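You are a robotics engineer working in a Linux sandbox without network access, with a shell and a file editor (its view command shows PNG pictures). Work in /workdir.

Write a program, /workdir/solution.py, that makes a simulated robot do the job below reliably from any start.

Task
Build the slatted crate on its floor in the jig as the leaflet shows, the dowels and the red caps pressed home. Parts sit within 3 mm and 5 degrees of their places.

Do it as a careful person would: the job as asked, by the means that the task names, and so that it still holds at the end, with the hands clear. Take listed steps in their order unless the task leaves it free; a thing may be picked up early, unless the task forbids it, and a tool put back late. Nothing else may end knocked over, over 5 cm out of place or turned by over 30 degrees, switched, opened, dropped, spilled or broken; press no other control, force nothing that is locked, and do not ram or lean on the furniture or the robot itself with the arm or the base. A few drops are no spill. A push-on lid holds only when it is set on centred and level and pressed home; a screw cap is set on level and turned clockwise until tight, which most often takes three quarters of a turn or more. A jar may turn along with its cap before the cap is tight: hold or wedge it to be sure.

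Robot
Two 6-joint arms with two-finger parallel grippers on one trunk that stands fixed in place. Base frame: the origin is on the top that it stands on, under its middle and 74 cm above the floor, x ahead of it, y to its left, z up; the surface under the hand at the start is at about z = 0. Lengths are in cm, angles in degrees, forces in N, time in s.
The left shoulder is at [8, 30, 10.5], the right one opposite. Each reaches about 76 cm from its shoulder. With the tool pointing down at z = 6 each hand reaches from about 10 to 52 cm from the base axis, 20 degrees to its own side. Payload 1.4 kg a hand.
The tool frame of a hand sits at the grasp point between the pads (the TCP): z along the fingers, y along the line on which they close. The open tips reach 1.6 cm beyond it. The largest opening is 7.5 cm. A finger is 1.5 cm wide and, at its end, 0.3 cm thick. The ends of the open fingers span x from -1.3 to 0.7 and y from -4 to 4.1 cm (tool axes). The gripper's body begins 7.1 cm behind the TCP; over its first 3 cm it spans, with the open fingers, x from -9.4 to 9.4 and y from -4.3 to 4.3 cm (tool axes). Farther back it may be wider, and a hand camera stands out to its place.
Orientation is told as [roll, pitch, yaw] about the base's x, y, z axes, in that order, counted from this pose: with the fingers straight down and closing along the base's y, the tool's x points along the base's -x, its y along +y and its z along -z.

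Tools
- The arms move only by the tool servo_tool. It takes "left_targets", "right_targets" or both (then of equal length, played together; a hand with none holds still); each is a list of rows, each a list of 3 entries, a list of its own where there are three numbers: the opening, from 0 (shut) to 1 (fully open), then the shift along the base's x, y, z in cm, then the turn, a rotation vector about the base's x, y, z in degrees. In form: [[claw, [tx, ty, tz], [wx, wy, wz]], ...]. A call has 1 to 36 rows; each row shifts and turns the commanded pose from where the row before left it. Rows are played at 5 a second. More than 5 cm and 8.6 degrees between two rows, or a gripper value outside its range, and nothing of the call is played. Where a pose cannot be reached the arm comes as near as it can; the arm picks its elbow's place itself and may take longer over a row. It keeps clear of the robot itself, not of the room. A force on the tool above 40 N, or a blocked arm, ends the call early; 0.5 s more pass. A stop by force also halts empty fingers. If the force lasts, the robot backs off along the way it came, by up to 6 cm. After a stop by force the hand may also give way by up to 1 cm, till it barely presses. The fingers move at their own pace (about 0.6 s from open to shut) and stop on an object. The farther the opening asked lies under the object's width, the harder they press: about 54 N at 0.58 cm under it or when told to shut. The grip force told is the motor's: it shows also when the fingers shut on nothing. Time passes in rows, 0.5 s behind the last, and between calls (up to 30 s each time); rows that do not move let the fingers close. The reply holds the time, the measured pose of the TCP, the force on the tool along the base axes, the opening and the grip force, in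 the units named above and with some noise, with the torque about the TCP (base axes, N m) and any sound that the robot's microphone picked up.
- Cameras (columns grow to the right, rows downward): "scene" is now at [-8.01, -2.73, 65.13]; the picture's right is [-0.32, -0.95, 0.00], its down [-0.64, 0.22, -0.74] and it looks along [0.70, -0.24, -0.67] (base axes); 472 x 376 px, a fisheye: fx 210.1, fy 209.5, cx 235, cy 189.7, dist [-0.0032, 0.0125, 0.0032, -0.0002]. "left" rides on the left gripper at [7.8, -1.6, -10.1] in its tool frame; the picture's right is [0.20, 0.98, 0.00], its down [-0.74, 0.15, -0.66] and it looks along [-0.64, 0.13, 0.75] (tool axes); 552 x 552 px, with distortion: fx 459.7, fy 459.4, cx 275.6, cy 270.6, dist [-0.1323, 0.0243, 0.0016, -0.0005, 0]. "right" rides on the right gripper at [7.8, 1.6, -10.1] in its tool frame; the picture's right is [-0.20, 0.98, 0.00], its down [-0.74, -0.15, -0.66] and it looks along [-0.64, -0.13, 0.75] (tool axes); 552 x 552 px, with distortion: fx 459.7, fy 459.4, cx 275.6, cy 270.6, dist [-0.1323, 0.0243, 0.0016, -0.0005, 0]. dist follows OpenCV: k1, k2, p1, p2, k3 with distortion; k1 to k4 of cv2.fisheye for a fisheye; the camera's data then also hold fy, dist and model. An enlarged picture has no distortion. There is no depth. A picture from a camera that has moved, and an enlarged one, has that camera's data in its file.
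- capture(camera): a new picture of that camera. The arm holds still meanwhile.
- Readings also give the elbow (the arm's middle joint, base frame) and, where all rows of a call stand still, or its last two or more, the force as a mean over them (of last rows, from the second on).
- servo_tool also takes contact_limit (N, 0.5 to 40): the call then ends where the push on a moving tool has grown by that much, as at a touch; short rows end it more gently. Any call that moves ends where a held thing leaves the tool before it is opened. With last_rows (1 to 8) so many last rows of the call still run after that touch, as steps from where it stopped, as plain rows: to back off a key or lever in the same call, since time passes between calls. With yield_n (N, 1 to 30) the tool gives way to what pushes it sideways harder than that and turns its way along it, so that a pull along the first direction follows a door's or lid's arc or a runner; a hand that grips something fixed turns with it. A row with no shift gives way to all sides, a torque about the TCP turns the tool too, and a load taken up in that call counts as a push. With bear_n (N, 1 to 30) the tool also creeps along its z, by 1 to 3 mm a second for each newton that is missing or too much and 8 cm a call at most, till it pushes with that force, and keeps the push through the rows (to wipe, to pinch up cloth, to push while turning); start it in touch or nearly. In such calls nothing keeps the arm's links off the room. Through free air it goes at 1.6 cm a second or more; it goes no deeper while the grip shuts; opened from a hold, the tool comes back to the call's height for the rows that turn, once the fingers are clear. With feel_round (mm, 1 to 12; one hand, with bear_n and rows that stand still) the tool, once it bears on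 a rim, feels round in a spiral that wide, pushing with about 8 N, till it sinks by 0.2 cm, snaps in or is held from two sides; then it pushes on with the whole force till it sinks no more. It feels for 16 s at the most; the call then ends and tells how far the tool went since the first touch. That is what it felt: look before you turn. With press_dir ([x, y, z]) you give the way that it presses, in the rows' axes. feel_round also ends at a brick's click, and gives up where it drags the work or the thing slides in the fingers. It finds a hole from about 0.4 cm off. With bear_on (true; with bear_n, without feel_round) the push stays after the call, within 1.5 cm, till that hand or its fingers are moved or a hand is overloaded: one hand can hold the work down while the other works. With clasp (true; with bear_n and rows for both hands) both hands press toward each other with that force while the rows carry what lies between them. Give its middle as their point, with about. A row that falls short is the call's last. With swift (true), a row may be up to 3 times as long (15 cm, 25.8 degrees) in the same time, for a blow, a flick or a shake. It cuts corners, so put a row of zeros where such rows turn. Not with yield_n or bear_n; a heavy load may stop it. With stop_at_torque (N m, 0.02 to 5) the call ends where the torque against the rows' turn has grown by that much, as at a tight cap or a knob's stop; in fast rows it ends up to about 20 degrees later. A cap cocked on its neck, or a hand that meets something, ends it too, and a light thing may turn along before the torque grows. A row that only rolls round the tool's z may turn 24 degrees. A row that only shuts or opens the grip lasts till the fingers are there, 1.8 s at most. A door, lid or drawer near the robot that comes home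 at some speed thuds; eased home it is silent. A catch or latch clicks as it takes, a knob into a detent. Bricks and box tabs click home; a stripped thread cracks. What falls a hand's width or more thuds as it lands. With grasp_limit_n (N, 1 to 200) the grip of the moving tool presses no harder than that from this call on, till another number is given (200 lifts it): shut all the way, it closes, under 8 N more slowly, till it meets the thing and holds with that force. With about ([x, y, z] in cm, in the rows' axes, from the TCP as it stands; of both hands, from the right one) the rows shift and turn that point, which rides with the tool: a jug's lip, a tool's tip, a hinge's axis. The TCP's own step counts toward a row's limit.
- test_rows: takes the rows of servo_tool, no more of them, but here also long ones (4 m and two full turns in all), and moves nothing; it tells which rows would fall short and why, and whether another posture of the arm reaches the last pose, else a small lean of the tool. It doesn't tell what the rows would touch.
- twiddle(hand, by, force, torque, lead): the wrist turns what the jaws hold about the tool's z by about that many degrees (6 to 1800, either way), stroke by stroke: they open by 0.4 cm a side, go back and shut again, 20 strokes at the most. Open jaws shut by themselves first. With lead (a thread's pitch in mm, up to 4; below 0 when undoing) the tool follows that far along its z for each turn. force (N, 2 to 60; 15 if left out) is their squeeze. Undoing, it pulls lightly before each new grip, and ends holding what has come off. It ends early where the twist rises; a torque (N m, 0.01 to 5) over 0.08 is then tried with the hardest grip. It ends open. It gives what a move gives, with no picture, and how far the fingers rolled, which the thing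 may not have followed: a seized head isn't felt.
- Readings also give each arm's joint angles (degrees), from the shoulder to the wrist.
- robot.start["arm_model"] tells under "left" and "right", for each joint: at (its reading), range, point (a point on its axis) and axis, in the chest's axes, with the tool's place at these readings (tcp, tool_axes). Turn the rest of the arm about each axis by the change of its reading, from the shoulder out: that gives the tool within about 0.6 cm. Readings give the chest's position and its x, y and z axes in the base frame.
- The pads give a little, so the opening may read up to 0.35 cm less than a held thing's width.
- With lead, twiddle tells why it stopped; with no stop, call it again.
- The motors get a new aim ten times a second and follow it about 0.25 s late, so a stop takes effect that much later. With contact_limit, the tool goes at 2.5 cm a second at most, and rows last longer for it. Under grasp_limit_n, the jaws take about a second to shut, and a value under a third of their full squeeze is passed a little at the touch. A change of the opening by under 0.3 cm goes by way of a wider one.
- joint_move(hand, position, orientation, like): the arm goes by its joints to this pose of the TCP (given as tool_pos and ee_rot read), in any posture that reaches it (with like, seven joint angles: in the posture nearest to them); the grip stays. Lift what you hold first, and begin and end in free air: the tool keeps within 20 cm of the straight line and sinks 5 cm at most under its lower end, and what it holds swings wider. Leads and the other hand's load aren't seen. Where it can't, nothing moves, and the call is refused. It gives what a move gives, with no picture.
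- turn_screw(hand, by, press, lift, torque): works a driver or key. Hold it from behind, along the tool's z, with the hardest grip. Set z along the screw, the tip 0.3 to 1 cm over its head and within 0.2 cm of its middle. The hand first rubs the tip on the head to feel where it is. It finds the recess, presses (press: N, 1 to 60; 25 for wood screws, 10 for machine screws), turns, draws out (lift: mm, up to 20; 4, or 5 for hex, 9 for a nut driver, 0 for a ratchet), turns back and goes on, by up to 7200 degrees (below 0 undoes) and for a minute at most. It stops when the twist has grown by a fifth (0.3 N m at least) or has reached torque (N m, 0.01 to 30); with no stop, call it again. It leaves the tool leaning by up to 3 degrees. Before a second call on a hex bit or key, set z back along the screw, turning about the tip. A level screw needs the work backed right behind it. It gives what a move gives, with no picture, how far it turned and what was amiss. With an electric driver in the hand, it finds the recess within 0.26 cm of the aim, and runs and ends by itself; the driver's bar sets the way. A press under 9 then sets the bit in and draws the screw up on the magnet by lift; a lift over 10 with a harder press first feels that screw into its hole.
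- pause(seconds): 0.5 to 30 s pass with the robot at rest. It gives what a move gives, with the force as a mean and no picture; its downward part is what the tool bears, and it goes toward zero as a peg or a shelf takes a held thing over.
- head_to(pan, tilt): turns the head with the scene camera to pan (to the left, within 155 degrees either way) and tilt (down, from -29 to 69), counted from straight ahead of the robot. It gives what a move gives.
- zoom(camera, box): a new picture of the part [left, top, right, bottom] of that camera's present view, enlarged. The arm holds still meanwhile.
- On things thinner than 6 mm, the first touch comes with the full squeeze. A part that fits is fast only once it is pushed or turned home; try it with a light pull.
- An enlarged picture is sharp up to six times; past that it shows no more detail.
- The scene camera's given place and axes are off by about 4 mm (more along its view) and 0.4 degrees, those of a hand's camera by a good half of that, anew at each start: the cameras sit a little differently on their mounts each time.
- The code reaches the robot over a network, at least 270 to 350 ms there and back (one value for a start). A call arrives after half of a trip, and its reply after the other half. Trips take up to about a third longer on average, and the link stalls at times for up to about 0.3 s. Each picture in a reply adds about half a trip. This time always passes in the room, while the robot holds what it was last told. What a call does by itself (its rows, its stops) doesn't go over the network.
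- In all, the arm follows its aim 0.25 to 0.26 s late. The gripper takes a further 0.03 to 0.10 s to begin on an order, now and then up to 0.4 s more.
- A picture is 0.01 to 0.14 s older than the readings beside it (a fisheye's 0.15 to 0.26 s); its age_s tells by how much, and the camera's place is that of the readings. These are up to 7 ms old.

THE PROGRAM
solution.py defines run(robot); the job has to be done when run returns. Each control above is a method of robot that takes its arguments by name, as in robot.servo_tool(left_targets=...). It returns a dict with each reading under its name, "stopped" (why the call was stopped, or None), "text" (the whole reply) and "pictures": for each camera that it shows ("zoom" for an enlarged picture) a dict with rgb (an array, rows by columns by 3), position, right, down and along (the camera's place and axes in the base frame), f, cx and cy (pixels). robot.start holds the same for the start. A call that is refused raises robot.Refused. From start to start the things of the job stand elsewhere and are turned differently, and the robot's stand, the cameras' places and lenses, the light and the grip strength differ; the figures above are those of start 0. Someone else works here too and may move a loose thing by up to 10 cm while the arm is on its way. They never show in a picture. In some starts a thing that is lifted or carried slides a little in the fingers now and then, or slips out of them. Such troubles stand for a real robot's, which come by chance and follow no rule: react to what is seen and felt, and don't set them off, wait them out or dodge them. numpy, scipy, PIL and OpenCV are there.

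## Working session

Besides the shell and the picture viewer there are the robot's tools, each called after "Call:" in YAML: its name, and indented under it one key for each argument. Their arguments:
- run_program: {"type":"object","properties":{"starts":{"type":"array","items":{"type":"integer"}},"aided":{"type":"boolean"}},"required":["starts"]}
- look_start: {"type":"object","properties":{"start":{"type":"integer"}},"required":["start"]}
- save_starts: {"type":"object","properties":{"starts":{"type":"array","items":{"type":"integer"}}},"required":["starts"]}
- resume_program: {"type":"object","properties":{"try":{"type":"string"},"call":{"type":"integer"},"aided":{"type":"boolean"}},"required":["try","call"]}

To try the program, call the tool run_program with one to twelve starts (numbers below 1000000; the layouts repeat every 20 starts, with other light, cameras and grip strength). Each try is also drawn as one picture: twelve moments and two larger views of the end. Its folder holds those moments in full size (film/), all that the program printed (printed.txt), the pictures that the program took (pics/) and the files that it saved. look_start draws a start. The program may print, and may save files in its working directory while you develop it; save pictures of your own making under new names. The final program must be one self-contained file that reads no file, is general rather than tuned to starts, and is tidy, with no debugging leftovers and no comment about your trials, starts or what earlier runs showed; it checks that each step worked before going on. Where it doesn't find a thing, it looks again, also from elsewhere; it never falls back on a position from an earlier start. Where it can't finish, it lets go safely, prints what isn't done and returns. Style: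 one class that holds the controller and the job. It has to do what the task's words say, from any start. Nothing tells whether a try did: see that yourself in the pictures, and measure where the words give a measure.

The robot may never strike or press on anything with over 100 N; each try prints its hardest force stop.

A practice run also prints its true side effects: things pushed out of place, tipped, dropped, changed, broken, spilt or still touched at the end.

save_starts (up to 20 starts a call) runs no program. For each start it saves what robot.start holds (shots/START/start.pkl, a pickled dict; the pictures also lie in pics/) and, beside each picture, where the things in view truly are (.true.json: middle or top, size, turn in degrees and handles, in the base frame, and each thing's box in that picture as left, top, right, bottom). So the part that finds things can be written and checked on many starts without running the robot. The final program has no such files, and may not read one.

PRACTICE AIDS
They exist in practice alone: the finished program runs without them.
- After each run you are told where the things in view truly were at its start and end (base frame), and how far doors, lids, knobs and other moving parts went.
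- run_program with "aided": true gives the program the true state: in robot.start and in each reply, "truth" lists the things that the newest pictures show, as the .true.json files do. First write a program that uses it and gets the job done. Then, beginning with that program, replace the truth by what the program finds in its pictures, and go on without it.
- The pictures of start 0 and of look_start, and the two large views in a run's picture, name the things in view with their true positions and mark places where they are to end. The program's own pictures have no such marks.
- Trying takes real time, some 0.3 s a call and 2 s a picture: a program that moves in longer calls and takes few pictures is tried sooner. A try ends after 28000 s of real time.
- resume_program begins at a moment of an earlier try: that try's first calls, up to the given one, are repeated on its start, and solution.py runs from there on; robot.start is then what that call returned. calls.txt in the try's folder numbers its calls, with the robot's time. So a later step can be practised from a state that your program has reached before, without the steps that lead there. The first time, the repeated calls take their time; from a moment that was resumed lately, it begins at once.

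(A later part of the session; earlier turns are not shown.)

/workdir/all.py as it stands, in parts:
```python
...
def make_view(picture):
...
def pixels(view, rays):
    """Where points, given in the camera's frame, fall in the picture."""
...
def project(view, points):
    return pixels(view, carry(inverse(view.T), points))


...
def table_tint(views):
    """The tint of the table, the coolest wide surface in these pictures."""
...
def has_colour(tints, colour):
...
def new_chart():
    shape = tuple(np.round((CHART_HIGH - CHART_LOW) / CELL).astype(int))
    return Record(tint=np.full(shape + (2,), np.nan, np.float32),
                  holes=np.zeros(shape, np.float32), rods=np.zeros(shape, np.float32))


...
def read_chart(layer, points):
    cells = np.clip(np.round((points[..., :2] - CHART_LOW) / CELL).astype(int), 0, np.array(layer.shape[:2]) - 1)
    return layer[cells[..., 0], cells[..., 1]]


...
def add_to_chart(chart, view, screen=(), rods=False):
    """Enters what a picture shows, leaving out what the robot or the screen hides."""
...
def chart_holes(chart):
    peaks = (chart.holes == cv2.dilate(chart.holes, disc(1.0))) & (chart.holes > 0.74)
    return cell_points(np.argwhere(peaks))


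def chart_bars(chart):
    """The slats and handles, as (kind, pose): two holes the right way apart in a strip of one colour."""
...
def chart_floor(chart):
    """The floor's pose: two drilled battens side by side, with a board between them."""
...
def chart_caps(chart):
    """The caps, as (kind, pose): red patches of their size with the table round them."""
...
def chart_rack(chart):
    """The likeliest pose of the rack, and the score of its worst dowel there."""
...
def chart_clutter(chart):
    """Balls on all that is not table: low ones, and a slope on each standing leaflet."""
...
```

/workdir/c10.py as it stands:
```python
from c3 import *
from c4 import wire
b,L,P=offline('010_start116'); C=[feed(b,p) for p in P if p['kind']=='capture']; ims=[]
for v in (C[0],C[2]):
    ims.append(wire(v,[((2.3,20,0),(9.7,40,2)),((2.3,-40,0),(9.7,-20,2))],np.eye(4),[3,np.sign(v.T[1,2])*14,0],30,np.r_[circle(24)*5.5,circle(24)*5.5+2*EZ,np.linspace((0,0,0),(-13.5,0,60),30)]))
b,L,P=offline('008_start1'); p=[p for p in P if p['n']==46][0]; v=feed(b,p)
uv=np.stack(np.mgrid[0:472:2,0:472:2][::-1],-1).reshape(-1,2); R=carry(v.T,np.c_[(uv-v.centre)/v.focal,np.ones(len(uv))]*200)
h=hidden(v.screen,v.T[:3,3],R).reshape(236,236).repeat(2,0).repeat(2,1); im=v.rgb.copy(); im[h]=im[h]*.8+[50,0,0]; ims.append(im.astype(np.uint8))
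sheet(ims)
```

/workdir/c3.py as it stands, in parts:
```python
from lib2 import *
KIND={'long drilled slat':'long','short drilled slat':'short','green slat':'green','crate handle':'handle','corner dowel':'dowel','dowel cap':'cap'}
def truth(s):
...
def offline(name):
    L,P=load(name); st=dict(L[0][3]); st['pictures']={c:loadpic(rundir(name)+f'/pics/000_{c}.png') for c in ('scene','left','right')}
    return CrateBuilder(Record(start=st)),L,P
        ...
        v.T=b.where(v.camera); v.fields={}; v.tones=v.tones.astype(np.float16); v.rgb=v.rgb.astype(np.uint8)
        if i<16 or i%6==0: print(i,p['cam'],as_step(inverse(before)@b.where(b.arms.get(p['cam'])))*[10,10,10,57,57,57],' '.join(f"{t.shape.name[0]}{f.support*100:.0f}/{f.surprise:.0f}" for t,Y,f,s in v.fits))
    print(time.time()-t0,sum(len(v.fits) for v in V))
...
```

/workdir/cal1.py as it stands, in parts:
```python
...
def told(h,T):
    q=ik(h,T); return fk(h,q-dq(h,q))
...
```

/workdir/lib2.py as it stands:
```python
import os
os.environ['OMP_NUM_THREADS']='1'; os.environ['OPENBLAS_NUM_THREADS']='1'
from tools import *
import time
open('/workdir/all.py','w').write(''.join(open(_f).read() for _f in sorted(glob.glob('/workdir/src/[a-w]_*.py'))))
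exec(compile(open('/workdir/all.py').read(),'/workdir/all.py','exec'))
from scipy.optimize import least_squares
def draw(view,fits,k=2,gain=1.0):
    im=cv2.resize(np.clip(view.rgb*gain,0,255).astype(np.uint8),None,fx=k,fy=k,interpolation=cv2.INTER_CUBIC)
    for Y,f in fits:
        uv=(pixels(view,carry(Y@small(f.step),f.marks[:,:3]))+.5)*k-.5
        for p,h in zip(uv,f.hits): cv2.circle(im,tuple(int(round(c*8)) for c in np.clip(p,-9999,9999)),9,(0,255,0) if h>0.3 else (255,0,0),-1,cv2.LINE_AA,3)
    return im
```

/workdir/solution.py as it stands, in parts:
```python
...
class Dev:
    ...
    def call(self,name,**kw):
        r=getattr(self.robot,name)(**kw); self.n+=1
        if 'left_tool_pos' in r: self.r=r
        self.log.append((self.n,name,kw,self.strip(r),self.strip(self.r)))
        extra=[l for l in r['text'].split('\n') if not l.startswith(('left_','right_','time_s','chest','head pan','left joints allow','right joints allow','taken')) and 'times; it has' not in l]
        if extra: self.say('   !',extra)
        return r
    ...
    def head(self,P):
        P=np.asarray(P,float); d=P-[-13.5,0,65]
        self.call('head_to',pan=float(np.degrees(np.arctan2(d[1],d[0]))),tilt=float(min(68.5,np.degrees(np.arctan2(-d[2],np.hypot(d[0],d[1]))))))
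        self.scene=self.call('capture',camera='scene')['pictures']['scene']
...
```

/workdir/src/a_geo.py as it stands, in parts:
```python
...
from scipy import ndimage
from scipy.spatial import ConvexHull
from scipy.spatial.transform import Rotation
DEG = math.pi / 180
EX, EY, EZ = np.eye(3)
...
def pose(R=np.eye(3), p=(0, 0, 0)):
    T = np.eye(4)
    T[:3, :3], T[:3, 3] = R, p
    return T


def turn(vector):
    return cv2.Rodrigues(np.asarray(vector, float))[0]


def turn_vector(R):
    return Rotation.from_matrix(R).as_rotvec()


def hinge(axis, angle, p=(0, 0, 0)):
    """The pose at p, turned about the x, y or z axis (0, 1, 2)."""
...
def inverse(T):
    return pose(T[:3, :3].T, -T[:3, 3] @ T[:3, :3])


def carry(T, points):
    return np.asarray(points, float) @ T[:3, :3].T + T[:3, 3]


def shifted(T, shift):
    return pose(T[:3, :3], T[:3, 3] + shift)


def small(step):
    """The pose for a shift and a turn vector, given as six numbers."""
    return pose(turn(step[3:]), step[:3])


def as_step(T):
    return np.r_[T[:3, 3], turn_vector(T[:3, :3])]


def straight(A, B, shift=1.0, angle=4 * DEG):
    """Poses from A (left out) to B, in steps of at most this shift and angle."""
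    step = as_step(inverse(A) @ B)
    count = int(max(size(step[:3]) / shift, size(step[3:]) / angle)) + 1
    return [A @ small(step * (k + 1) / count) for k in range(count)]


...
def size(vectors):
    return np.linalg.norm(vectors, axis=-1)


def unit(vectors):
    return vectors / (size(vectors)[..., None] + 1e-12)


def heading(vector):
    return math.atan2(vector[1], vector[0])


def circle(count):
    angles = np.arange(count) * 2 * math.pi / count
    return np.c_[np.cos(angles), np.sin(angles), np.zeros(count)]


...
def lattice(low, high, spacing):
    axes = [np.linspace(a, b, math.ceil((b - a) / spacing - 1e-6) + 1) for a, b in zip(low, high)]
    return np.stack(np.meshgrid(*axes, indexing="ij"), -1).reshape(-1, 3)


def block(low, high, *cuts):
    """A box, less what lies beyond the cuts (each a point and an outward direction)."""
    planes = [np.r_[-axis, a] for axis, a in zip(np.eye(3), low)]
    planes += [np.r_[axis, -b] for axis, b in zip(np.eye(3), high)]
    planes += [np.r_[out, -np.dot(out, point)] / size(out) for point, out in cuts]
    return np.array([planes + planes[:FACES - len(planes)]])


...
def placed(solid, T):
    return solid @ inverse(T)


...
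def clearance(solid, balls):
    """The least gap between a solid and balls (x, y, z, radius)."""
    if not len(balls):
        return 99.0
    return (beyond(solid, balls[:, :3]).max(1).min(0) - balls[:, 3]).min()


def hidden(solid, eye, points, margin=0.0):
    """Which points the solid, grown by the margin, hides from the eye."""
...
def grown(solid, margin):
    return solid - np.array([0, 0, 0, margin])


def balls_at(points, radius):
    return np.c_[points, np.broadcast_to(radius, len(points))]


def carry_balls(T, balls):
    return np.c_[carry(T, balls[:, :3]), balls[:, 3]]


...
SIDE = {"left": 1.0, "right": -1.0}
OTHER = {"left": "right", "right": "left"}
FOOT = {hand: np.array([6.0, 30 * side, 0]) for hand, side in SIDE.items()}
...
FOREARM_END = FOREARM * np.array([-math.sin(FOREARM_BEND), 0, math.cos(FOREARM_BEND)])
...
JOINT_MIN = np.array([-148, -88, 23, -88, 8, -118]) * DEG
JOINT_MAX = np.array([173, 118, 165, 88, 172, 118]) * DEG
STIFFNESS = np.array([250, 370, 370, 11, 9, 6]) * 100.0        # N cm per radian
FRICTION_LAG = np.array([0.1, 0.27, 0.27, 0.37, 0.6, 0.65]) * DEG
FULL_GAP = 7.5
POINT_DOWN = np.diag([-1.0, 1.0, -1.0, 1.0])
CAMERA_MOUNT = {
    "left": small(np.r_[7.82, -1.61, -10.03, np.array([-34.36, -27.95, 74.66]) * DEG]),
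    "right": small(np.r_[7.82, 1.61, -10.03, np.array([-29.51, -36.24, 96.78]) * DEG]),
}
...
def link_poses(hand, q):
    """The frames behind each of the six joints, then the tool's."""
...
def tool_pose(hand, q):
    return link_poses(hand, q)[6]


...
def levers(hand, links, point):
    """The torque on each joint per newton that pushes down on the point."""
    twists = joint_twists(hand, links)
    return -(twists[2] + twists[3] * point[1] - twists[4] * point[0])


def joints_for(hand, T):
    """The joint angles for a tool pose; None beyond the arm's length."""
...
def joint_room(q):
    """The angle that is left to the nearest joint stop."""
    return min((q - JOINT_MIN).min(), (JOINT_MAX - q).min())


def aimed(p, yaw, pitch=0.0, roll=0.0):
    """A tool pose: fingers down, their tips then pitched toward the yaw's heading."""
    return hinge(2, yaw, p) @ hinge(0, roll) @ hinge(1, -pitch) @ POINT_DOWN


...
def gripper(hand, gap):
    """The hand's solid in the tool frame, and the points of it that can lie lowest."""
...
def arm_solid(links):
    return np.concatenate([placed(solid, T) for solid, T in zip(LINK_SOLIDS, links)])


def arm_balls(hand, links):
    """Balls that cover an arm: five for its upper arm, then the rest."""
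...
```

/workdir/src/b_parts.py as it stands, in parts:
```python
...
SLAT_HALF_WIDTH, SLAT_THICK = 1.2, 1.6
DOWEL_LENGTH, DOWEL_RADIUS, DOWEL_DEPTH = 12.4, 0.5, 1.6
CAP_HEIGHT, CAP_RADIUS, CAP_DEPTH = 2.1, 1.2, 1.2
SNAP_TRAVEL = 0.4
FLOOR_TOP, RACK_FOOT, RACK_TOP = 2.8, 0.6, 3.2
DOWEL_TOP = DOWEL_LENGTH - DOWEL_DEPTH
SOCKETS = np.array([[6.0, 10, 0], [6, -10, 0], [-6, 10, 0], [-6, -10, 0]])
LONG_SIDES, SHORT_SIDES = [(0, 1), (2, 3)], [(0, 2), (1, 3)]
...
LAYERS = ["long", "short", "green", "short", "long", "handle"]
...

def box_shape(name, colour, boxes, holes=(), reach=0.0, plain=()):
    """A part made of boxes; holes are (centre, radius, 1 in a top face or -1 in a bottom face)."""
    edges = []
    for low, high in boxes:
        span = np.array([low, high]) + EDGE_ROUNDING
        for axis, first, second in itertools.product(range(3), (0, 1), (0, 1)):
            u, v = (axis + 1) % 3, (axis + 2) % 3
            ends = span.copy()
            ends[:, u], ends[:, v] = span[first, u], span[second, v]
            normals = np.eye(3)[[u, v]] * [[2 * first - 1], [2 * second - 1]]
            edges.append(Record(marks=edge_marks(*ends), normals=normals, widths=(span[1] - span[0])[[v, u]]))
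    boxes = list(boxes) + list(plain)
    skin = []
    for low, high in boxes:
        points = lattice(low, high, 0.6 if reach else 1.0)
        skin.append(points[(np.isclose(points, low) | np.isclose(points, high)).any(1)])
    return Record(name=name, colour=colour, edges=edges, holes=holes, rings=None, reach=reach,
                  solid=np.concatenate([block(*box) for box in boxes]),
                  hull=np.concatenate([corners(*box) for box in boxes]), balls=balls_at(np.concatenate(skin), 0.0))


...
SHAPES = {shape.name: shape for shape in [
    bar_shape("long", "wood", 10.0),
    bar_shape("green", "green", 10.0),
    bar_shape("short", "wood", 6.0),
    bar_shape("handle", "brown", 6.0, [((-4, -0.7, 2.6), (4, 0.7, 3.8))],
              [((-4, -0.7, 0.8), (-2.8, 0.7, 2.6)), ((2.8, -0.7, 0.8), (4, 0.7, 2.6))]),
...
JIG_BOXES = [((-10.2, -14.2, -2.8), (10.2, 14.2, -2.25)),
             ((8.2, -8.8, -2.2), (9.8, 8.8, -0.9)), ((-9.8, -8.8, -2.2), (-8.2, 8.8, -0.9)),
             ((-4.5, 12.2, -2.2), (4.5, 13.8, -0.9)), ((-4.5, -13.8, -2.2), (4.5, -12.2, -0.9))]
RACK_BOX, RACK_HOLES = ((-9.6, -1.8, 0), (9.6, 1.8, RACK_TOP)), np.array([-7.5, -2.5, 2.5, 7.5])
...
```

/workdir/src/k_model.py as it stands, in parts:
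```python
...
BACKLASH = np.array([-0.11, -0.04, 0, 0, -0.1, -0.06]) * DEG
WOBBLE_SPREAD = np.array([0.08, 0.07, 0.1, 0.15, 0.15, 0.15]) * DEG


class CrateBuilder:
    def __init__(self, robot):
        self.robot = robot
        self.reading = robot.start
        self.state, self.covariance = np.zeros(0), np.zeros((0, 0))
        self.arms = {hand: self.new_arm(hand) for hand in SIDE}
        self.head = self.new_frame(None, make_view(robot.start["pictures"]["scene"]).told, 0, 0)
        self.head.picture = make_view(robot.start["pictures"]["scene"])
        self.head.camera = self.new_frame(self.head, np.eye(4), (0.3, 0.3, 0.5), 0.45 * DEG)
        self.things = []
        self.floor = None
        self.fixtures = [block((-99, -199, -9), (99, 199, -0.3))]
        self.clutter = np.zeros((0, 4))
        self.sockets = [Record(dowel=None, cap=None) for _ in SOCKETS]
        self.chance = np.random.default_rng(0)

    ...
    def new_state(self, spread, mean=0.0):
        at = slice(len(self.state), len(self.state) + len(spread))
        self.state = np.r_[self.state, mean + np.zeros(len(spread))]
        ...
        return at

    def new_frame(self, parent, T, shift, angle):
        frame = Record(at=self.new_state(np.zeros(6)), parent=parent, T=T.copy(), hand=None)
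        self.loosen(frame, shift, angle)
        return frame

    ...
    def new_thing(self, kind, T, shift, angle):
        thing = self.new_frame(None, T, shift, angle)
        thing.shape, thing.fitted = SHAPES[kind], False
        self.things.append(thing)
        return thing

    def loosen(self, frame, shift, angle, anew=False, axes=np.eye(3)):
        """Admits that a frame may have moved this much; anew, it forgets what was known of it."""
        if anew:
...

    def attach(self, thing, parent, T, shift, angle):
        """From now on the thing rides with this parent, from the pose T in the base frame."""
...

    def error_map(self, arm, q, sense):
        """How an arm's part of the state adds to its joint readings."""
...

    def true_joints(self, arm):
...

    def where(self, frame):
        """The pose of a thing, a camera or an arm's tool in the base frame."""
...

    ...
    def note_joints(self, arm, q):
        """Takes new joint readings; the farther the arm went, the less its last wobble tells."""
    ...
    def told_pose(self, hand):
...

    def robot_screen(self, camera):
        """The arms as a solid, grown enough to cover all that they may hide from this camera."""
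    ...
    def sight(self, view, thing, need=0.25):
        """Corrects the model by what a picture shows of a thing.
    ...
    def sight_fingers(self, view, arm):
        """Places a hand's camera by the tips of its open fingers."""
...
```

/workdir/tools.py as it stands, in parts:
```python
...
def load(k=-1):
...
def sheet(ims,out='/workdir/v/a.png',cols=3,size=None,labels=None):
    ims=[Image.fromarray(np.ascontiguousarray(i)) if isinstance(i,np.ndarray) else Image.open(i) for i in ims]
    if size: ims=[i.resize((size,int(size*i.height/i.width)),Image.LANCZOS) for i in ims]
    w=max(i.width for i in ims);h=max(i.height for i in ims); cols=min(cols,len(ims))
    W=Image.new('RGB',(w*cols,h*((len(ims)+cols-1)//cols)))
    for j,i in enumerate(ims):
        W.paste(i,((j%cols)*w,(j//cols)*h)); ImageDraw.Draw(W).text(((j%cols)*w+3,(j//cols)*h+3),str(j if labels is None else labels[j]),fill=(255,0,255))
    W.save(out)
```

View /workdir/v/a.png

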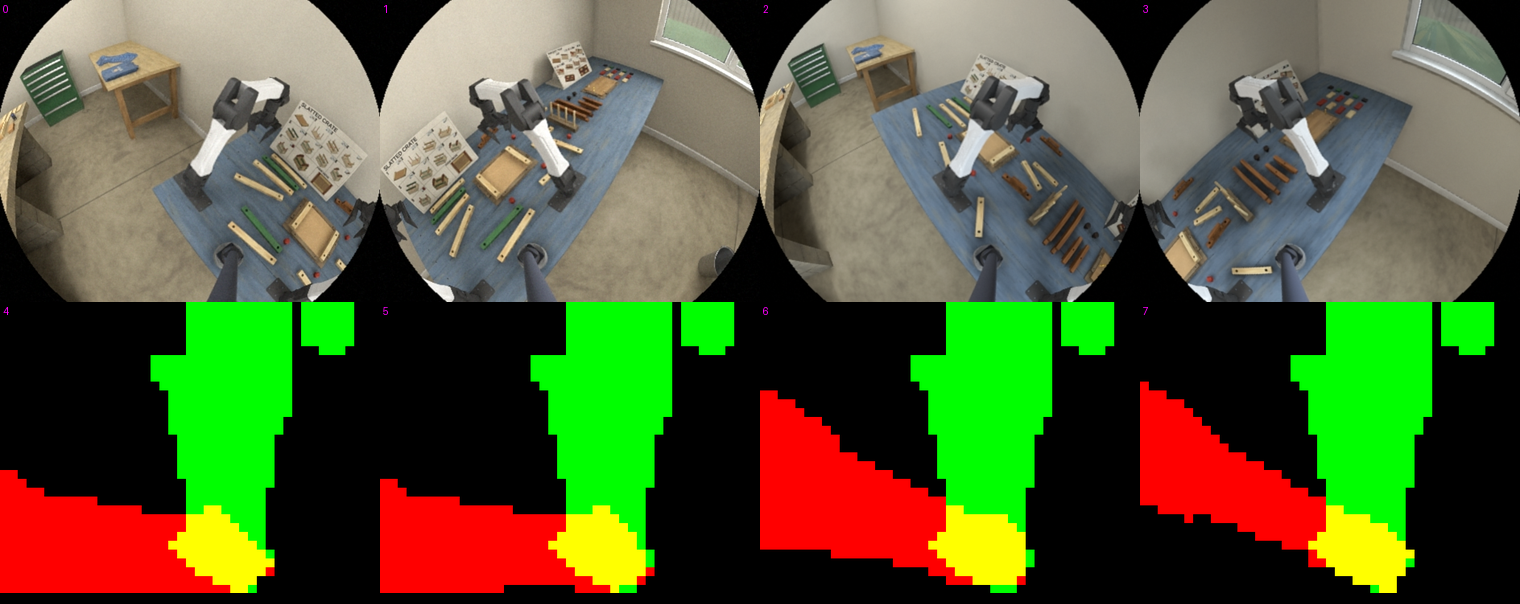

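```bash
cd /workdir && sed -i 's/Image.fromarray(np.ascontiguousarray(i))/Image.fromarray(np.ascontiguousarray(np.clip(i,0,255)).astype(np.uint8))/' tools.py && rm v/a.png && python c10.py 2>&1 | grep -v Warn | tail -3
```

```text
(no output)
```

View /workdir/v/a.png

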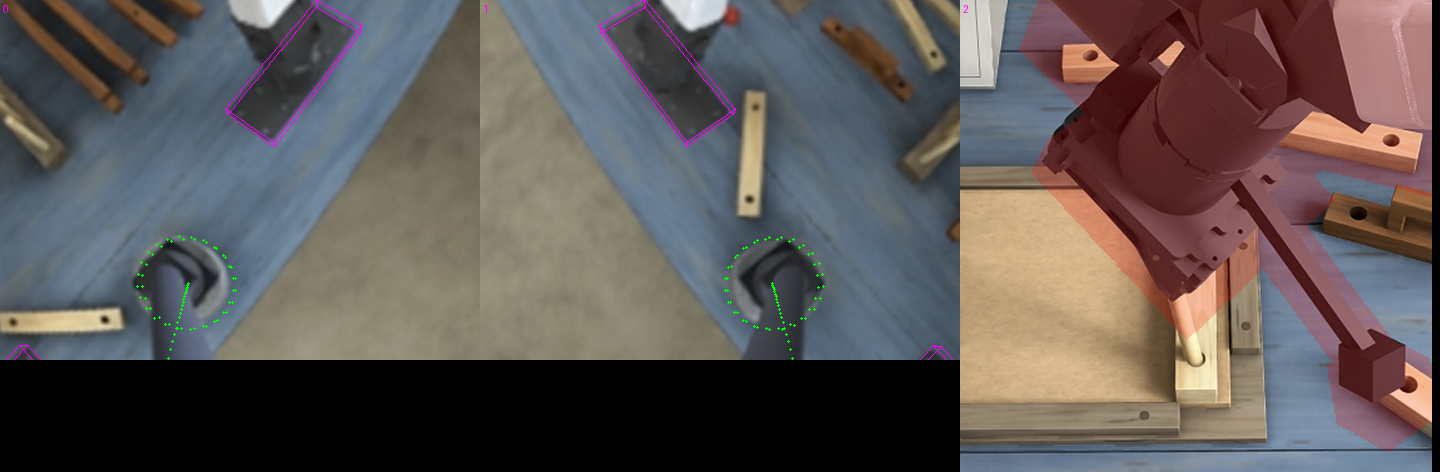

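```bash
cd /workdir && python - <<'EOF'
s=open('src/a_geo.py').read()
s+='''
def stand_balls():
    """Balls that cover the arms' base plates and the mast of the scene camera."""
    plates = [lattice((-2.7, -9, 1), (2.7, 9, 1), 1.4) + foot for foot in FOOT.values()]
    columns = [lattice((0, 0, 3), (0, 0, 7), 2) + foot for foot in FOOT.values()]
    return np.r_[balls_at(np.concatenate(plates + [circle(20) * 4.3 + EZ]), 1.1),
                 balls_at(np.concatenate(columns + [np.linspace((0, 0, 3), (-13, 0, 60), 20)]), 3.6)]

'''
s=s.replace("from scipy.spatial import ConvexHull","from scipy.sparse.csgraph import dijkstra\nfrom scipy.spatial import ConvexHull, KDTree")
open('src/a_geo.py','w').write(s)
s=open('src/b_parts.py').read()
s=s.replace('''    skin = []
    for low, high in boxes:
        points = lattice(low, high, 0.6 if reach else 1.0)
        skin.append(points[(np.isclose(points, low) | np.isclose(points, high)).any(1)])
''','')
s=s.replace(", balls=balls_at(np.concatenate(skin), 0.0))",",\n                  balls=np.concatenate([box_balls(*box) for box in boxes]))")
s=s.replace('''def box_shape(''','''def box_balls(low, high):
    """Points along a box's edges, and balls that fill it."""
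    low, high = np.array(low, float), np.array(high, float)
    points = lattice(low, high, 0.81)
    on_edge = (np.isclose(points, low) | np.isclose(points, high)).sum(1) > 1
    radius = (high - low).min() / 2
    return np.r_[balls_at(points[on_edge], 0.0), balls_at(lattice(low + radius, high - radius, 1.5), radius)]


def box_shape(''')
open('src/b_parts.py','w').write(s)
s=open('src/k_model.py').read()
s=s.replace('''        self.head = self.new_frame(None, make_view(robot.start["pictures"]["scene"]).told, 0, 0)
        self.head.picture = make_view(robot.start["pictures"]["scene"])
''','''        self.head = self.new_frame(None, np.eye(4), 0, 0)
        self.head.wide_view = make_view(robot.start["pictures"]["scene"])
''')
s=s.replace('''        self.clutter = np.zeros((0, 4))
        self.sockets = [Record(dowel=None, cap=None) for _ in SOCKETS]
''','''        self.furniture = stand_balls()
        self.clutter = UNCHARTED
        self.spare = None
        self.dowels, self.caps = {}, {}
''')
s=s.replace('Record(at=self.new_state(np.zeros(6)), parent=parent, T=T.copy(), hand=None)','Record(at=self.new_state(np.zeros(6)), parent=parent, T=T.copy(), hand=None, table=None)')
s=s.replace('thing.shape, thing.fitted = SHAPES[kind], False','thing.shape, thing.fitted, thing.missed = SHAPES[kind], False, False')
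s=s.replace("WOBBLE_SPREAD = np.array([0.08, 0.07, 0.1, 0.15, 0.15, 0.15]) * DEG\n","""WOBBLE_SPREAD = np.array([0.08, 0.07, 0.1, 0.15, 0.15, 0.15]) * DEG
LEAST_STEP = np.array([0.04, 0.05, 0.06, 0.08, 0.1, 0.13]) * DEG
JOINT_REACH = np.array([40, 40, 35, 25, 20, 14])                  # about how far each joint swings things
PARKED = np.array([-110, 32, 30, 80, 90, 0]) * DEG
TURNED_IN = np.array([39, 34, 33, 79, 90, 0]) * DEG
DETOURS = np.array([[0, -5, 0, 0, 0, 0], [0, -12, 0, 0, 0, 0], [0, -25, 0, 0, 0, 0], [0, -10, 8, 0, 0, 0],
                    [0, -25, 15, 0, 0, 0], [0, -6, -10, 5, 0, 0], [0, -15, -25, 10, 0, 0]]) * DEG
UNCHARTED = balls_at(np.r_[lattice((12, -90, 10), (60, 90, 10), 4), lattice((54, -90, 14), (54, 90, 30), 4)], 3.0)
""")
open('src/k_model.py','w').write(s)
EOF
cat > src/e_grips.py <<'EOF'

# ---------------------------------------------------------------- ways to hold the parts
# A hold is the pose of the tool in the frame of the part.

TIP_CLEARANCE = 0.3
PRESS_PITCH = 10.4 * DEG                                          # a push straight down then runs through the wrist


def skimming(T, gap, level):
    """The tool pose moved up or down until its lowest fingertip is just clear of a level."""
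    return shifted(T, (level + TIP_CLEARANCE - carry(T, gripper("left", gap).tips)[:, 2].min()) * EZ)


def width_of(shape):
    return 2 * shape.hull[:, 1].max()


def holds(shape):
    """The holds of a part, each with its cost, the best first."""
    found = []
    for pitch in np.array([-25, -15, -5, 3, 10, 15, 20, 25, 30, 35, 40]) * DEG:
        cost = abs(pitch - PRESS_PITCH) / (20 * DEG)
        if shape.name == "dowel":
            found += [(2 * cost + extra, aimed((0, 0, height), 0, pitch)) for extra, height in ((0, 8.2), (0.7, 10.3))]
        elif shape.name == "cap":
            found.append((2 * cost, skimming(aimed((-math.sin(pitch), 0, 0), 0, pitch), 2.4, 0.1)))
        else:
            for along in np.arange(-shape.reach, shape.reach + 1, 2):
                T = skimming(aimed((along - math.sin(pitch), 0, 0), 0, pitch), 2.4, -SLAT_THICK / 2)
                found.append((cost + (along / 3.5) ** 2, T))
    return sorted(found, key=lambda entry: entry[0])


def alike(shape, T):
    """The poses in which a part looks the same as in this one."""
    count = 2 if shape.reach else 24
    return [T @ hinge(2, 2 * math.pi * k / count) for k in range(count)]


def grasps(shape, T, hold, skews):
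    """Tool poses, with their costs, from which the fingers close to about this hold.

    A bar may be taken with the tool rolled or skewed; it then turns between the closing pads.
    """
    found = [(0.0, U @ hold) for U in alike(shape, T)]
    if shape.reach:
        for U, roll, skew in itertools.product(alike(shape, T), (-17, -12, -6, 6, 12, 17), skews):
            lean = hinge(2, skew * DEG, hold[:3, 3] + hold[:3, 2]) @ hinge(0, roll * DEG)
            tool = skimming(lean @ pose(hold[:3, :3], -hold[:3, 2]), 7.0 if skew else 3.6, -SLAT_THICK / 2)
            found.append((abs(roll) / 6 + abs(skew) / 6, U @ tool))
    return found


def strain(q):
    """The cost of a posture near the joints' stops or with a twisted wrist."""
    return max(0.0, 1.2 - joint_room(q) / (6 * DEG)) + abs(q[4] - math.pi / 2) + abs(q[5]) / 2


def bar_pose(shape, here, there, end):
    """The pose of a bar whose hole at this end opens underneath at here, the other toward there."""
    x = unit(here - there) * end
    y = unit(np.cross(EZ, x))
    R = np.array([x, y, np.cross(x, y)]).T
    return pose(R, here - R @ (end * shape.reach, 0, -SLAT_THICK / 2))


def upright(T, p):
    """The pose at p that differs least from T while its z axis points up."""
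    axis = np.cross(T[:3, 2], EZ)
    return pose(turn(unit(axis) * math.atan2(size(axis), T[2, 2])) @ T[:3, :3], p)

EOF
cat > src/l_move.py <<'EOF'
    # ------------------------------------------------------------ moving the arms

    def ask(self, control, **arguments):
        try:
            reply = getattr(self.robot, control)(**arguments)
        except self.robot.Refused as refusal:
            raise RuntimeError(f"{control} was refused: {refusal}") from None
        if "left_tool_pos" in reply:
            self.reading = reply
        return reply

    def read_arm(self, arm):
        q = joints_for(arm.hand, self.told_pose(arm.hand))
        self.note_joints(arm, np.delete(self.reading[arm.hand + "_joint angles"], 2) * DEG if q is None else q)
        arm.gap = self.reading[arm.hand + "_finger_gap"]

    def play(self, arm, commands):
        """Sends commanded poses as rows and returns the replies' text. A call that is cut short is a setback."""
        text = ""
        for first in range(0, len(commands), 36):
            rows = []
            for T in commands[first:first + 36]:
                spin = turn_vector(T[:3, :3] @ arm.command[:3, :3].T) / DEG
                rows.append([arm.opening / FULL_GAP, (T - arm.command)[:3, 3].tolist(), spin.tolist()])
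                arm.command = T
            reply = self.ask("servo_tool", **{arm.hand + "_targets": rows})
            self.read_arm(arm)
            text += reply["text"]
            if reply["stopped"] or "approached as far" in text:
                arm.command = self.told_pose(arm.hand)
                raise RuntimeError(f"the {arm.hand} arm stopped ({reply['stopped'] or 'out of reach'})")
        return text

    def set_fingers(self, arm, opening):
        arm.opening = min(opening, FULL_GAP)
        self.play(arm, [arm.command] * 2)

    def follow(self, arm, path, learn=True):
        """Goes through true joint angles, one set a row; each moving joint is led by its friction's lag."""
        last, sense = self.true_joints(arm), arm.sense
        command, commands, moved = joints_for(arm.hand, arm.command), [], np.zeros(6, bool)
        for q in path:
            going = np.abs(q - last) > LEAST_STEP
            sense, last, moved = np.where(going, np.sign(q - last), sense), np.where(going, q, last), moved | going
            aim = q - self.error_map(arm, q, sense) @ self.state[arm.at]
            way = (sense > 0).astype(int), np.arange(6)
            command = np.where(moved, aim + arm.lag[way], command)
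            commands.append(tool_pose(arm.hand, command))
        text = self.play(arm, commands)
        self.moves.append((arm.hand, len(path), learn, moved, sense, aim, command, arm.q))  #DEV
        if len(path) > 4:
            arm.sense = sense
        if learn:
            arm.lag[way] += 0.6 * moved * np.clip(aim - arm.q, -FRICTION_LAG, FRICTION_LAG)
        return text

    def glide(self, arm, T, pace=1.0, learn=True):
        """Moves the tool straight to a pose, by about this many cm a row, easing in at the end."""
        poses = straight(self.where(arm), T, pace, 3 * pace * DEG)
        if len(poses) > 1 and pace > 0.5:
            poses[-1:] = straight(poses[-2], T, pace / 2.5)
        path = [joints_for(arm.hand, U) for U in poses]
        if any(q is None or joint_room(q) < 0 for q in path):
            raise RuntimeError(f"the {arm.hand} arm can't get there")
        return self.follow(arm, path, learn)

    def settle(self, arm, T, points=((0, 0, 0),), tolerance=0.04):
        """Nudges the joints until these points of the tool frame are where the pose T has them."""
        for _ in range(4):
            miss = carry(T, points) - carry(self.where(arm), points)
            if size(miss * [1, 1, 0.5]).max() < tolerance:
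                break
            self.glide(arm, T, 0.5)

    def travel(self, arm, goal, opening=None):
        """Goes to joint angles by a path that is clear of everything, if need be after parking the other arm."""
        opening = arm.opening if opening is None else opening
        gap = arm.gap if arm.load else max(arm.gap, opening)
        self.make_way(arm, [goal])
        stations = self.route(arm, goal, gap)
        if stations is None and goal is not PARKED:
            self.park(self.arms[OTHER[arm.hand]])
            stations = self.route(arm, goal, gap, 60)
        if stations is None:
            raise RuntimeError(f"no clear path for the {arm.hand} arm")
        path = np.concatenate([np.linspace(a, b, 30, endpoint=False) for a, b in zip(stations, stations[1:])] + [[goal]])
        poses = np.array([tool_pose(arm.hand, q) for q in path])
        steps = np.array([as_step(inverse(A) @ B) for A, B in zip(poses, poses[1:])])
        rows = np.maximum(size(steps[:, :3]) / 3.8, size(steps[:, 3:]) / (6.5 * DEG)) * (1.25 if arm.load else 1)
        passed = np.r_[0, np.cumsum(rows)]
        from_bend = np.abs(passed[1:, None] - rows[:, None] / 2 - passed[::30]).min(1)
        clock = np.r_[0, np.cumsum(rows / np.clip(np.sqrt(from_bend / 2), 0.12, 1))]
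        ticks = np.linspace(0, clock[-1], int(clock[-1]) + 2)[1:]
        arm.opening = opening
        self.follow(arm, np.array([np.interp(ticks, clock, angles) for angles in path.T]).T, learn=False)

    def park(self, arm):
        if not self.is_parked(arm):
            self.travel(arm, PARKED)

    def is_parked(self, arm):
        return size(self.true_joints(arm) - PARKED) < 8 * DEG

    def make_way(self, arm, postures):
        """Parks the other arm if it would be close to this one in any of these postures."""
        other = self.arms[OTHER[arm.hand]]
        balls = arm_balls(other.hand, link_poses(other.hand, self.true_joints(other)))
        for q in postures:
            links = link_poses(arm.hand, q)
            solid = [arm_solid(links), placed(gripper(arm.hand, FULL_GAP).solid, links[6])]
            solid += [placed(arm.load.shape.solid, links[6] @ arm.load.T)] if arm.load else []
            if clearance(np.concatenate(solid), balls) < 3:
                self.park(other)
                break

    # ------------------------------------------------------------ room to move

    def obstacles(self, *without):
        """Balls on everything that stands on the table, but for these things and what the hands hold."""
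        standing = [thing for thing in self.things
                    if not any(thing is other for other in (*without, *(arm.load for arm in self.arms.values())))]
        return np.concatenate([self.furniture, self.clutter]
                              + [carry_balls(self.where(thing), thing.shape.balls) for thing in standing])

    def room(self, hand, q, gap, balls, load=None):
        """The least clearance of an arm and its load; parts far from the fingertips count as bigger."""
        links = link_poses(hand, q)
        tool, body = links[6], gripper(hand, round(gap, 1))
        own = np.r_[balls_at(carry(links[1], np.outer(np.arange(0, 26, 3.5), EZ)), 3.3),
                    balls_at(carry(links[2], np.outer((0.1, 0.3, 0.5), FOREARM_END)), 4.0)]
        offset = balls[:, :3] - carry(tool, (0, 0, -7))
        distance = np.sqrt(np.einsum("ij,ij->i", offset, offset)) - balls[:, 3]
        solid = placed(np.r_[body.solid[:6], grown(body.solid[6:], 0.3)], tool)
        gaps = [carry(tool, body.tips)[:, 2].min() + 0.2, carry(tool, body.bulges)[:, 2].min() - 0.4,
                clearance(solid, np.r_[own, balls[distance < 15]]),
                clearance(arm_solid(links)[2:], balls[(balls[:, 2] > 7.5) & (distance < 45)]) - 0.6]
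        if load is not None:
            gaps += [carry(tool @ load.T, load.shape.hull)[:, 2].min() + 0.5,
                     clearance(placed(load.shape.solid, tool @ load.T), np.r_[own, balls[distance < 26]])]
        return min(gaps)

    def posture(self, hand, T, gaps, balls, margin=0.3, load=None):
        """The joint angles for a tool pose, if it is in reach and clear with the fingers at each of these gaps."""
        q = joints_for(hand, T)
        if q is None or joint_room(q) < 2.5 * DEG or any(self.room(hand, q, g, balls, load) < margin for g in gaps):
            return None
        return q

    def route(self, arm, goal, gap, guesses=15):
        """Joint angles to pass through on the shortest clear way; near its ends less room will do."""
        other = self.arms[OTHER[arm.hand]]
        balls = arm_balls(other.hand, link_poses(other.hand, self.true_joints(other))) + [0, 0, 0, 1]
        balls, start = np.r_[self.obstacles(), balls], self.true_joints(arm)
        ends = [(q, self.room(arm.hand, q, gap, balls, arm.load) - 0.2) for q in (start, goal)]

        def spare_room(q):
            wanted = min([2.0] + [room + 0.07 * size((q - end) * JOINT_REACH) for end, room in ends])
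            return self.room(arm.hand, q, gap, balls, arm.load) - wanted

        def clear(a, b):
            length, gone = size((b - a) * JOINT_REACH), 0.0
            while gone < length:
                spare = spare_room(a + (b - a) * gone / length)
                if spare < 0:
                    return False
                gone += 0.7 + 0.7 * min(spare, 3)
            return True

        mix = self.chance.uniform(-0.2, 1.2, (guesses, 1)).clip(0, 1)
        guessed = start + mix * (goal - start) + self.chance.normal((0, -12, -10, 5, 0, 0), 14, (guesses, 6)) * DEG
        between = np.r_[start + DETOURS, goal + DETOURS, guessed].clip(JOINT_MIN + 3 * DEG, JOINT_MAX - 3 * DEG)
        nodes = np.array([start, goal] + [q for q in between if spare_room(q) > 0])
        lengths, checked = size((nodes[:, None] - nodes) * JOINT_REACH) + 8, set()
        while True:
            distance, onward = dijkstra(lengths, indices=1, return_predecessors=True)
            if np.isinf(distance[0]):
                return None
            way = [0]
            while way[-1] != 1:
                way.append(onward[way[-1]])
            for a, b in zip(way, way[1:]):
                if (a, b) not in checked and not clear(nodes[a], nodes[b]):
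                    lengths[a, b] = lengths[b, a] = 0
                    break
                checked.add((a, b))
            else:
                return nodes[way]

EOF
cat > src/m_look.py <<'EOF'
    # ------------------------------------------------------------ looking

    def adopt(self, picture, camera):
        view = make_view(picture)
        view.camera = camera
        if camera is self.head.camera:
            self.head.T = view.told
        else:
            arm = camera.parent
            self.note_joints(arm, joints_for(arm.hand, view.told @ inverse(CAMERA_MOUNT[arm.hand])))
        view.T, view.screen = self.where(camera), self.robot_screen(camera)
        view.fits = []  #DEV
        return view

    def hand_view(self, arm):
        return self.adopt(self.ask("capture", camera=arm.hand)["pictures"][arm.hand], arm.camera)

    def turn_head(self, pan, tilt):
        self.ask("head_to", pan=float(np.clip(pan / DEG, -100, 100)), tilt=float(np.clip(tilt / DEG, 30, 66)))
        self.head.wide_view = make_view(self.ask("capture", camera="scene")["pictures"]["scene"])

    def zoom(self, direction, half):
        """An enlarged picture of the scene camera: this many pixels each way round a direction."""
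        wide = self.head.wide_view
        centre = pixels(wide, direction @ wide.told[:3, :3])
        centre = np.clip(centre, half, np.array(wide.rgb.shape[1::-1]) - half)
        reply = self.ask("zoom", camera="scene", box=[int(edge) for edge in np.r_[centre - half, centre + half]])
        return self.adopt(reply["pictures"]["zoom"], self.head.camera)

    def scene_view(self, point, radius):
        """An enlarged picture of what lies within a radius of a point."""
        line = point - self.head.wide_view.told[:3, 3]
        if unit(line) @ self.head.wide_view.told[:3, 2] < math.cos(25 * DEG):
            self.turn_head(heading(line), math.asin(-unit(line)[2]))
            line = point - self.head.wide_view.told[:3, 3]
        return self.zoom(line, int(np.clip(self.head.wide_view.focal[0] * radius / size(line), 40, 90)))

    def study(self, view, *done):
        """Corrects the model by all other things in a picture, and notes loose ones that aren't in their place."""
        for thing in self.things:
            if not any(thing is other for other in done):
                seen = self.sight(view, thing, 0.35)
                if seen is not None and thing.parent is None:
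                    thing.missed = not seen
        view.T = self.where(view.camera)
        return view

    def viewpoint(self, arm, points, distances, elevations, crosswise=None):
        """Joint angles from which a hand's camera has a good view of some points, best across a given heading."""
        hand, other, target = arm.hand, self.arms[OTHER[arm.hand]], points.mean(0)
        links = link_poses(other.hand, self.true_joints(other))
        balls = np.r_[self.obstacles(), arm_balls(other.hand, links) + [0, 0, 0, 3]]
        if other.load:
            balls = np.r_[balls, carry_balls(self.where(other.load), other.load.shape.balls) + [0, 0, 0, 3]]
        screen = np.concatenate([arm_solid(links), placed(gripper(other.hand, round(other.gap, 1)).solid, links[6])])
        now, options = self.true_joints(arm), []
        mounts = [hinge(2, spin) @ hinge(0, -11 * DEG) @ inverse(CAMERA_MOUNT[hand]) for spin in np.arange(12) * 30 * DEG]
        for azimuth, elevation in itertools.product(np.arange(24) * 15 * DEG, np.array(elevations) * DEG):
            frame = hinge(2, azimuth, target) @ hinge(1, math.pi / 2 + elevation)
            for distance, mount in itertools.product(distances, mounts):
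                options.append(joints_for(hand, shifted(frame, -distance * frame[:3, 2]) @ mount))
        options = [now] + [q for q in options if q is not None and joint_room(q) > 4 * DEG and q[1] > -40 * DEG
                           and abs(q[4] - math.pi / 2) < 55 * DEG and q[1:4].sum() > 115 * DEG]

        def first_cost(q):
            line = target - carry(tool_pose(hand, q), CAMERA_MOUNT[hand][:3, 3])
            along = 0 if crosswise is None else abs(math.cos(heading(line) - crosswise))
            return size(line) / 25 + along + min(size((q - now) * JOINT_REACH) / 4, 0.4) + size(q - now) / 10

        best, least = None, np.inf
        for cost, q in sorted(((first_cost(q), q) for q in options), key=lambda entry: entry[0]):
            if cost >= least:
                break
            tool = tool_pose(hand, q)
            camera = tool @ CAMERA_MOUNT[hand]
            rays = carry(inverse(camera), points)
            own = np.r_[placed(gripper(hand, FULL_GAP).solid[:-2], tool), arm_solid(link_poses(hand, q))[:2]]
            shown = (np.abs(rays[:, :2]).max(1) < 0.58 * rays[:, 2]) & ~hidden(np.r_[screen, own], camera[:3, 3], points, 0.3)
            cost += 3 * (1 - shown.mean())
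            if shown.mean() > 0.4 and cost < least and self.room(hand, q, FULL_GAP, balls) > 2:
                best, least = q, cost
        return best

    def post(self, arm, points, distances=(22, 30, 40), elevations=(35, 50, 65), crosswise=None):
        """Takes an empty hand to where its camera sees the points. False if there is no such place."""
        q = self.viewpoint(arm, points, distances, elevations, crosswise)
        if q is None or self.route(arm, q, FULL_GAP) is None:
            return False
        if size(q - self.true_joints(arm)) > 1e-6 or arm.opening < FULL_GAP:
            self.travel(arm, q, FULL_GAP)
        return True

    # ------------------------------------------------------------ finding the parts

    def loose(self, kind):
        return [thing for thing in self.things if thing.shape.name == kind and not thing.fitted]

    def wanting(self):
        """The kinds of which fewer are known than the crate takes."""
        known = [thing.shape.name for thing in self.things]
        needed = 2 * LAYERS + 4 * ["dowel", "cap"]
        return {kind for kind in needed if known.count(kind) < needed.count(kind)}

    def sweep(self, side):
        """Enlarged pictures of the table to the left (1), ahead (0) or to the right (-1)."""
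        self.turn_head(55 * side * DEG, 52 * DEG)
        tiles = [(45 * side, 40), (75 * side, 40), (40 * side, 64), (80 * side, 62)]
        tiles = tiles if side else [(-15, 40), (15, 40), (0, 64)]
        return [self.zoom((hinge(2, pan * DEG) @ hinge(1, tilt * DEG))[:3, 0], 55) for pan, tilt in tiles]

    def survey(self):
        """Finds the floor, the rack and the loose parts, and calibrates cameras and arms on them."""
        for hand, arm in self.arms.items():
            self.sight_fingers(self.hand_view(arm), arm)
            T = self.where(arm)
            self.glide(arm, aimed(T[:3, 3] + 11 * EZ, heading(T[:3, 3] - FOOT[hand]), 30 * DEG), 1.5, learn=False)
            self.park(arm)
        sweeps = [self.sweep(side) for side in (0, 1, -1)]
        views = sum(sweeps, [])
        self.head.camera.table = table_tint(views)
        self.find_floor(sweeps)
        chart = new_chart()
        for view in views:
            add_to_chart(chart, self.study(view), rods=True)
        self.take_stock(chart, views)
        for hand, arm in self.arms.items():
            self.travel(arm, TURNED_IN)
            fresh = [self.study(view) for view in self.sweep(SIDE[hand])]
            self.take_stock(chart, views, fresh)
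            fresh = self.calibrate(arm)
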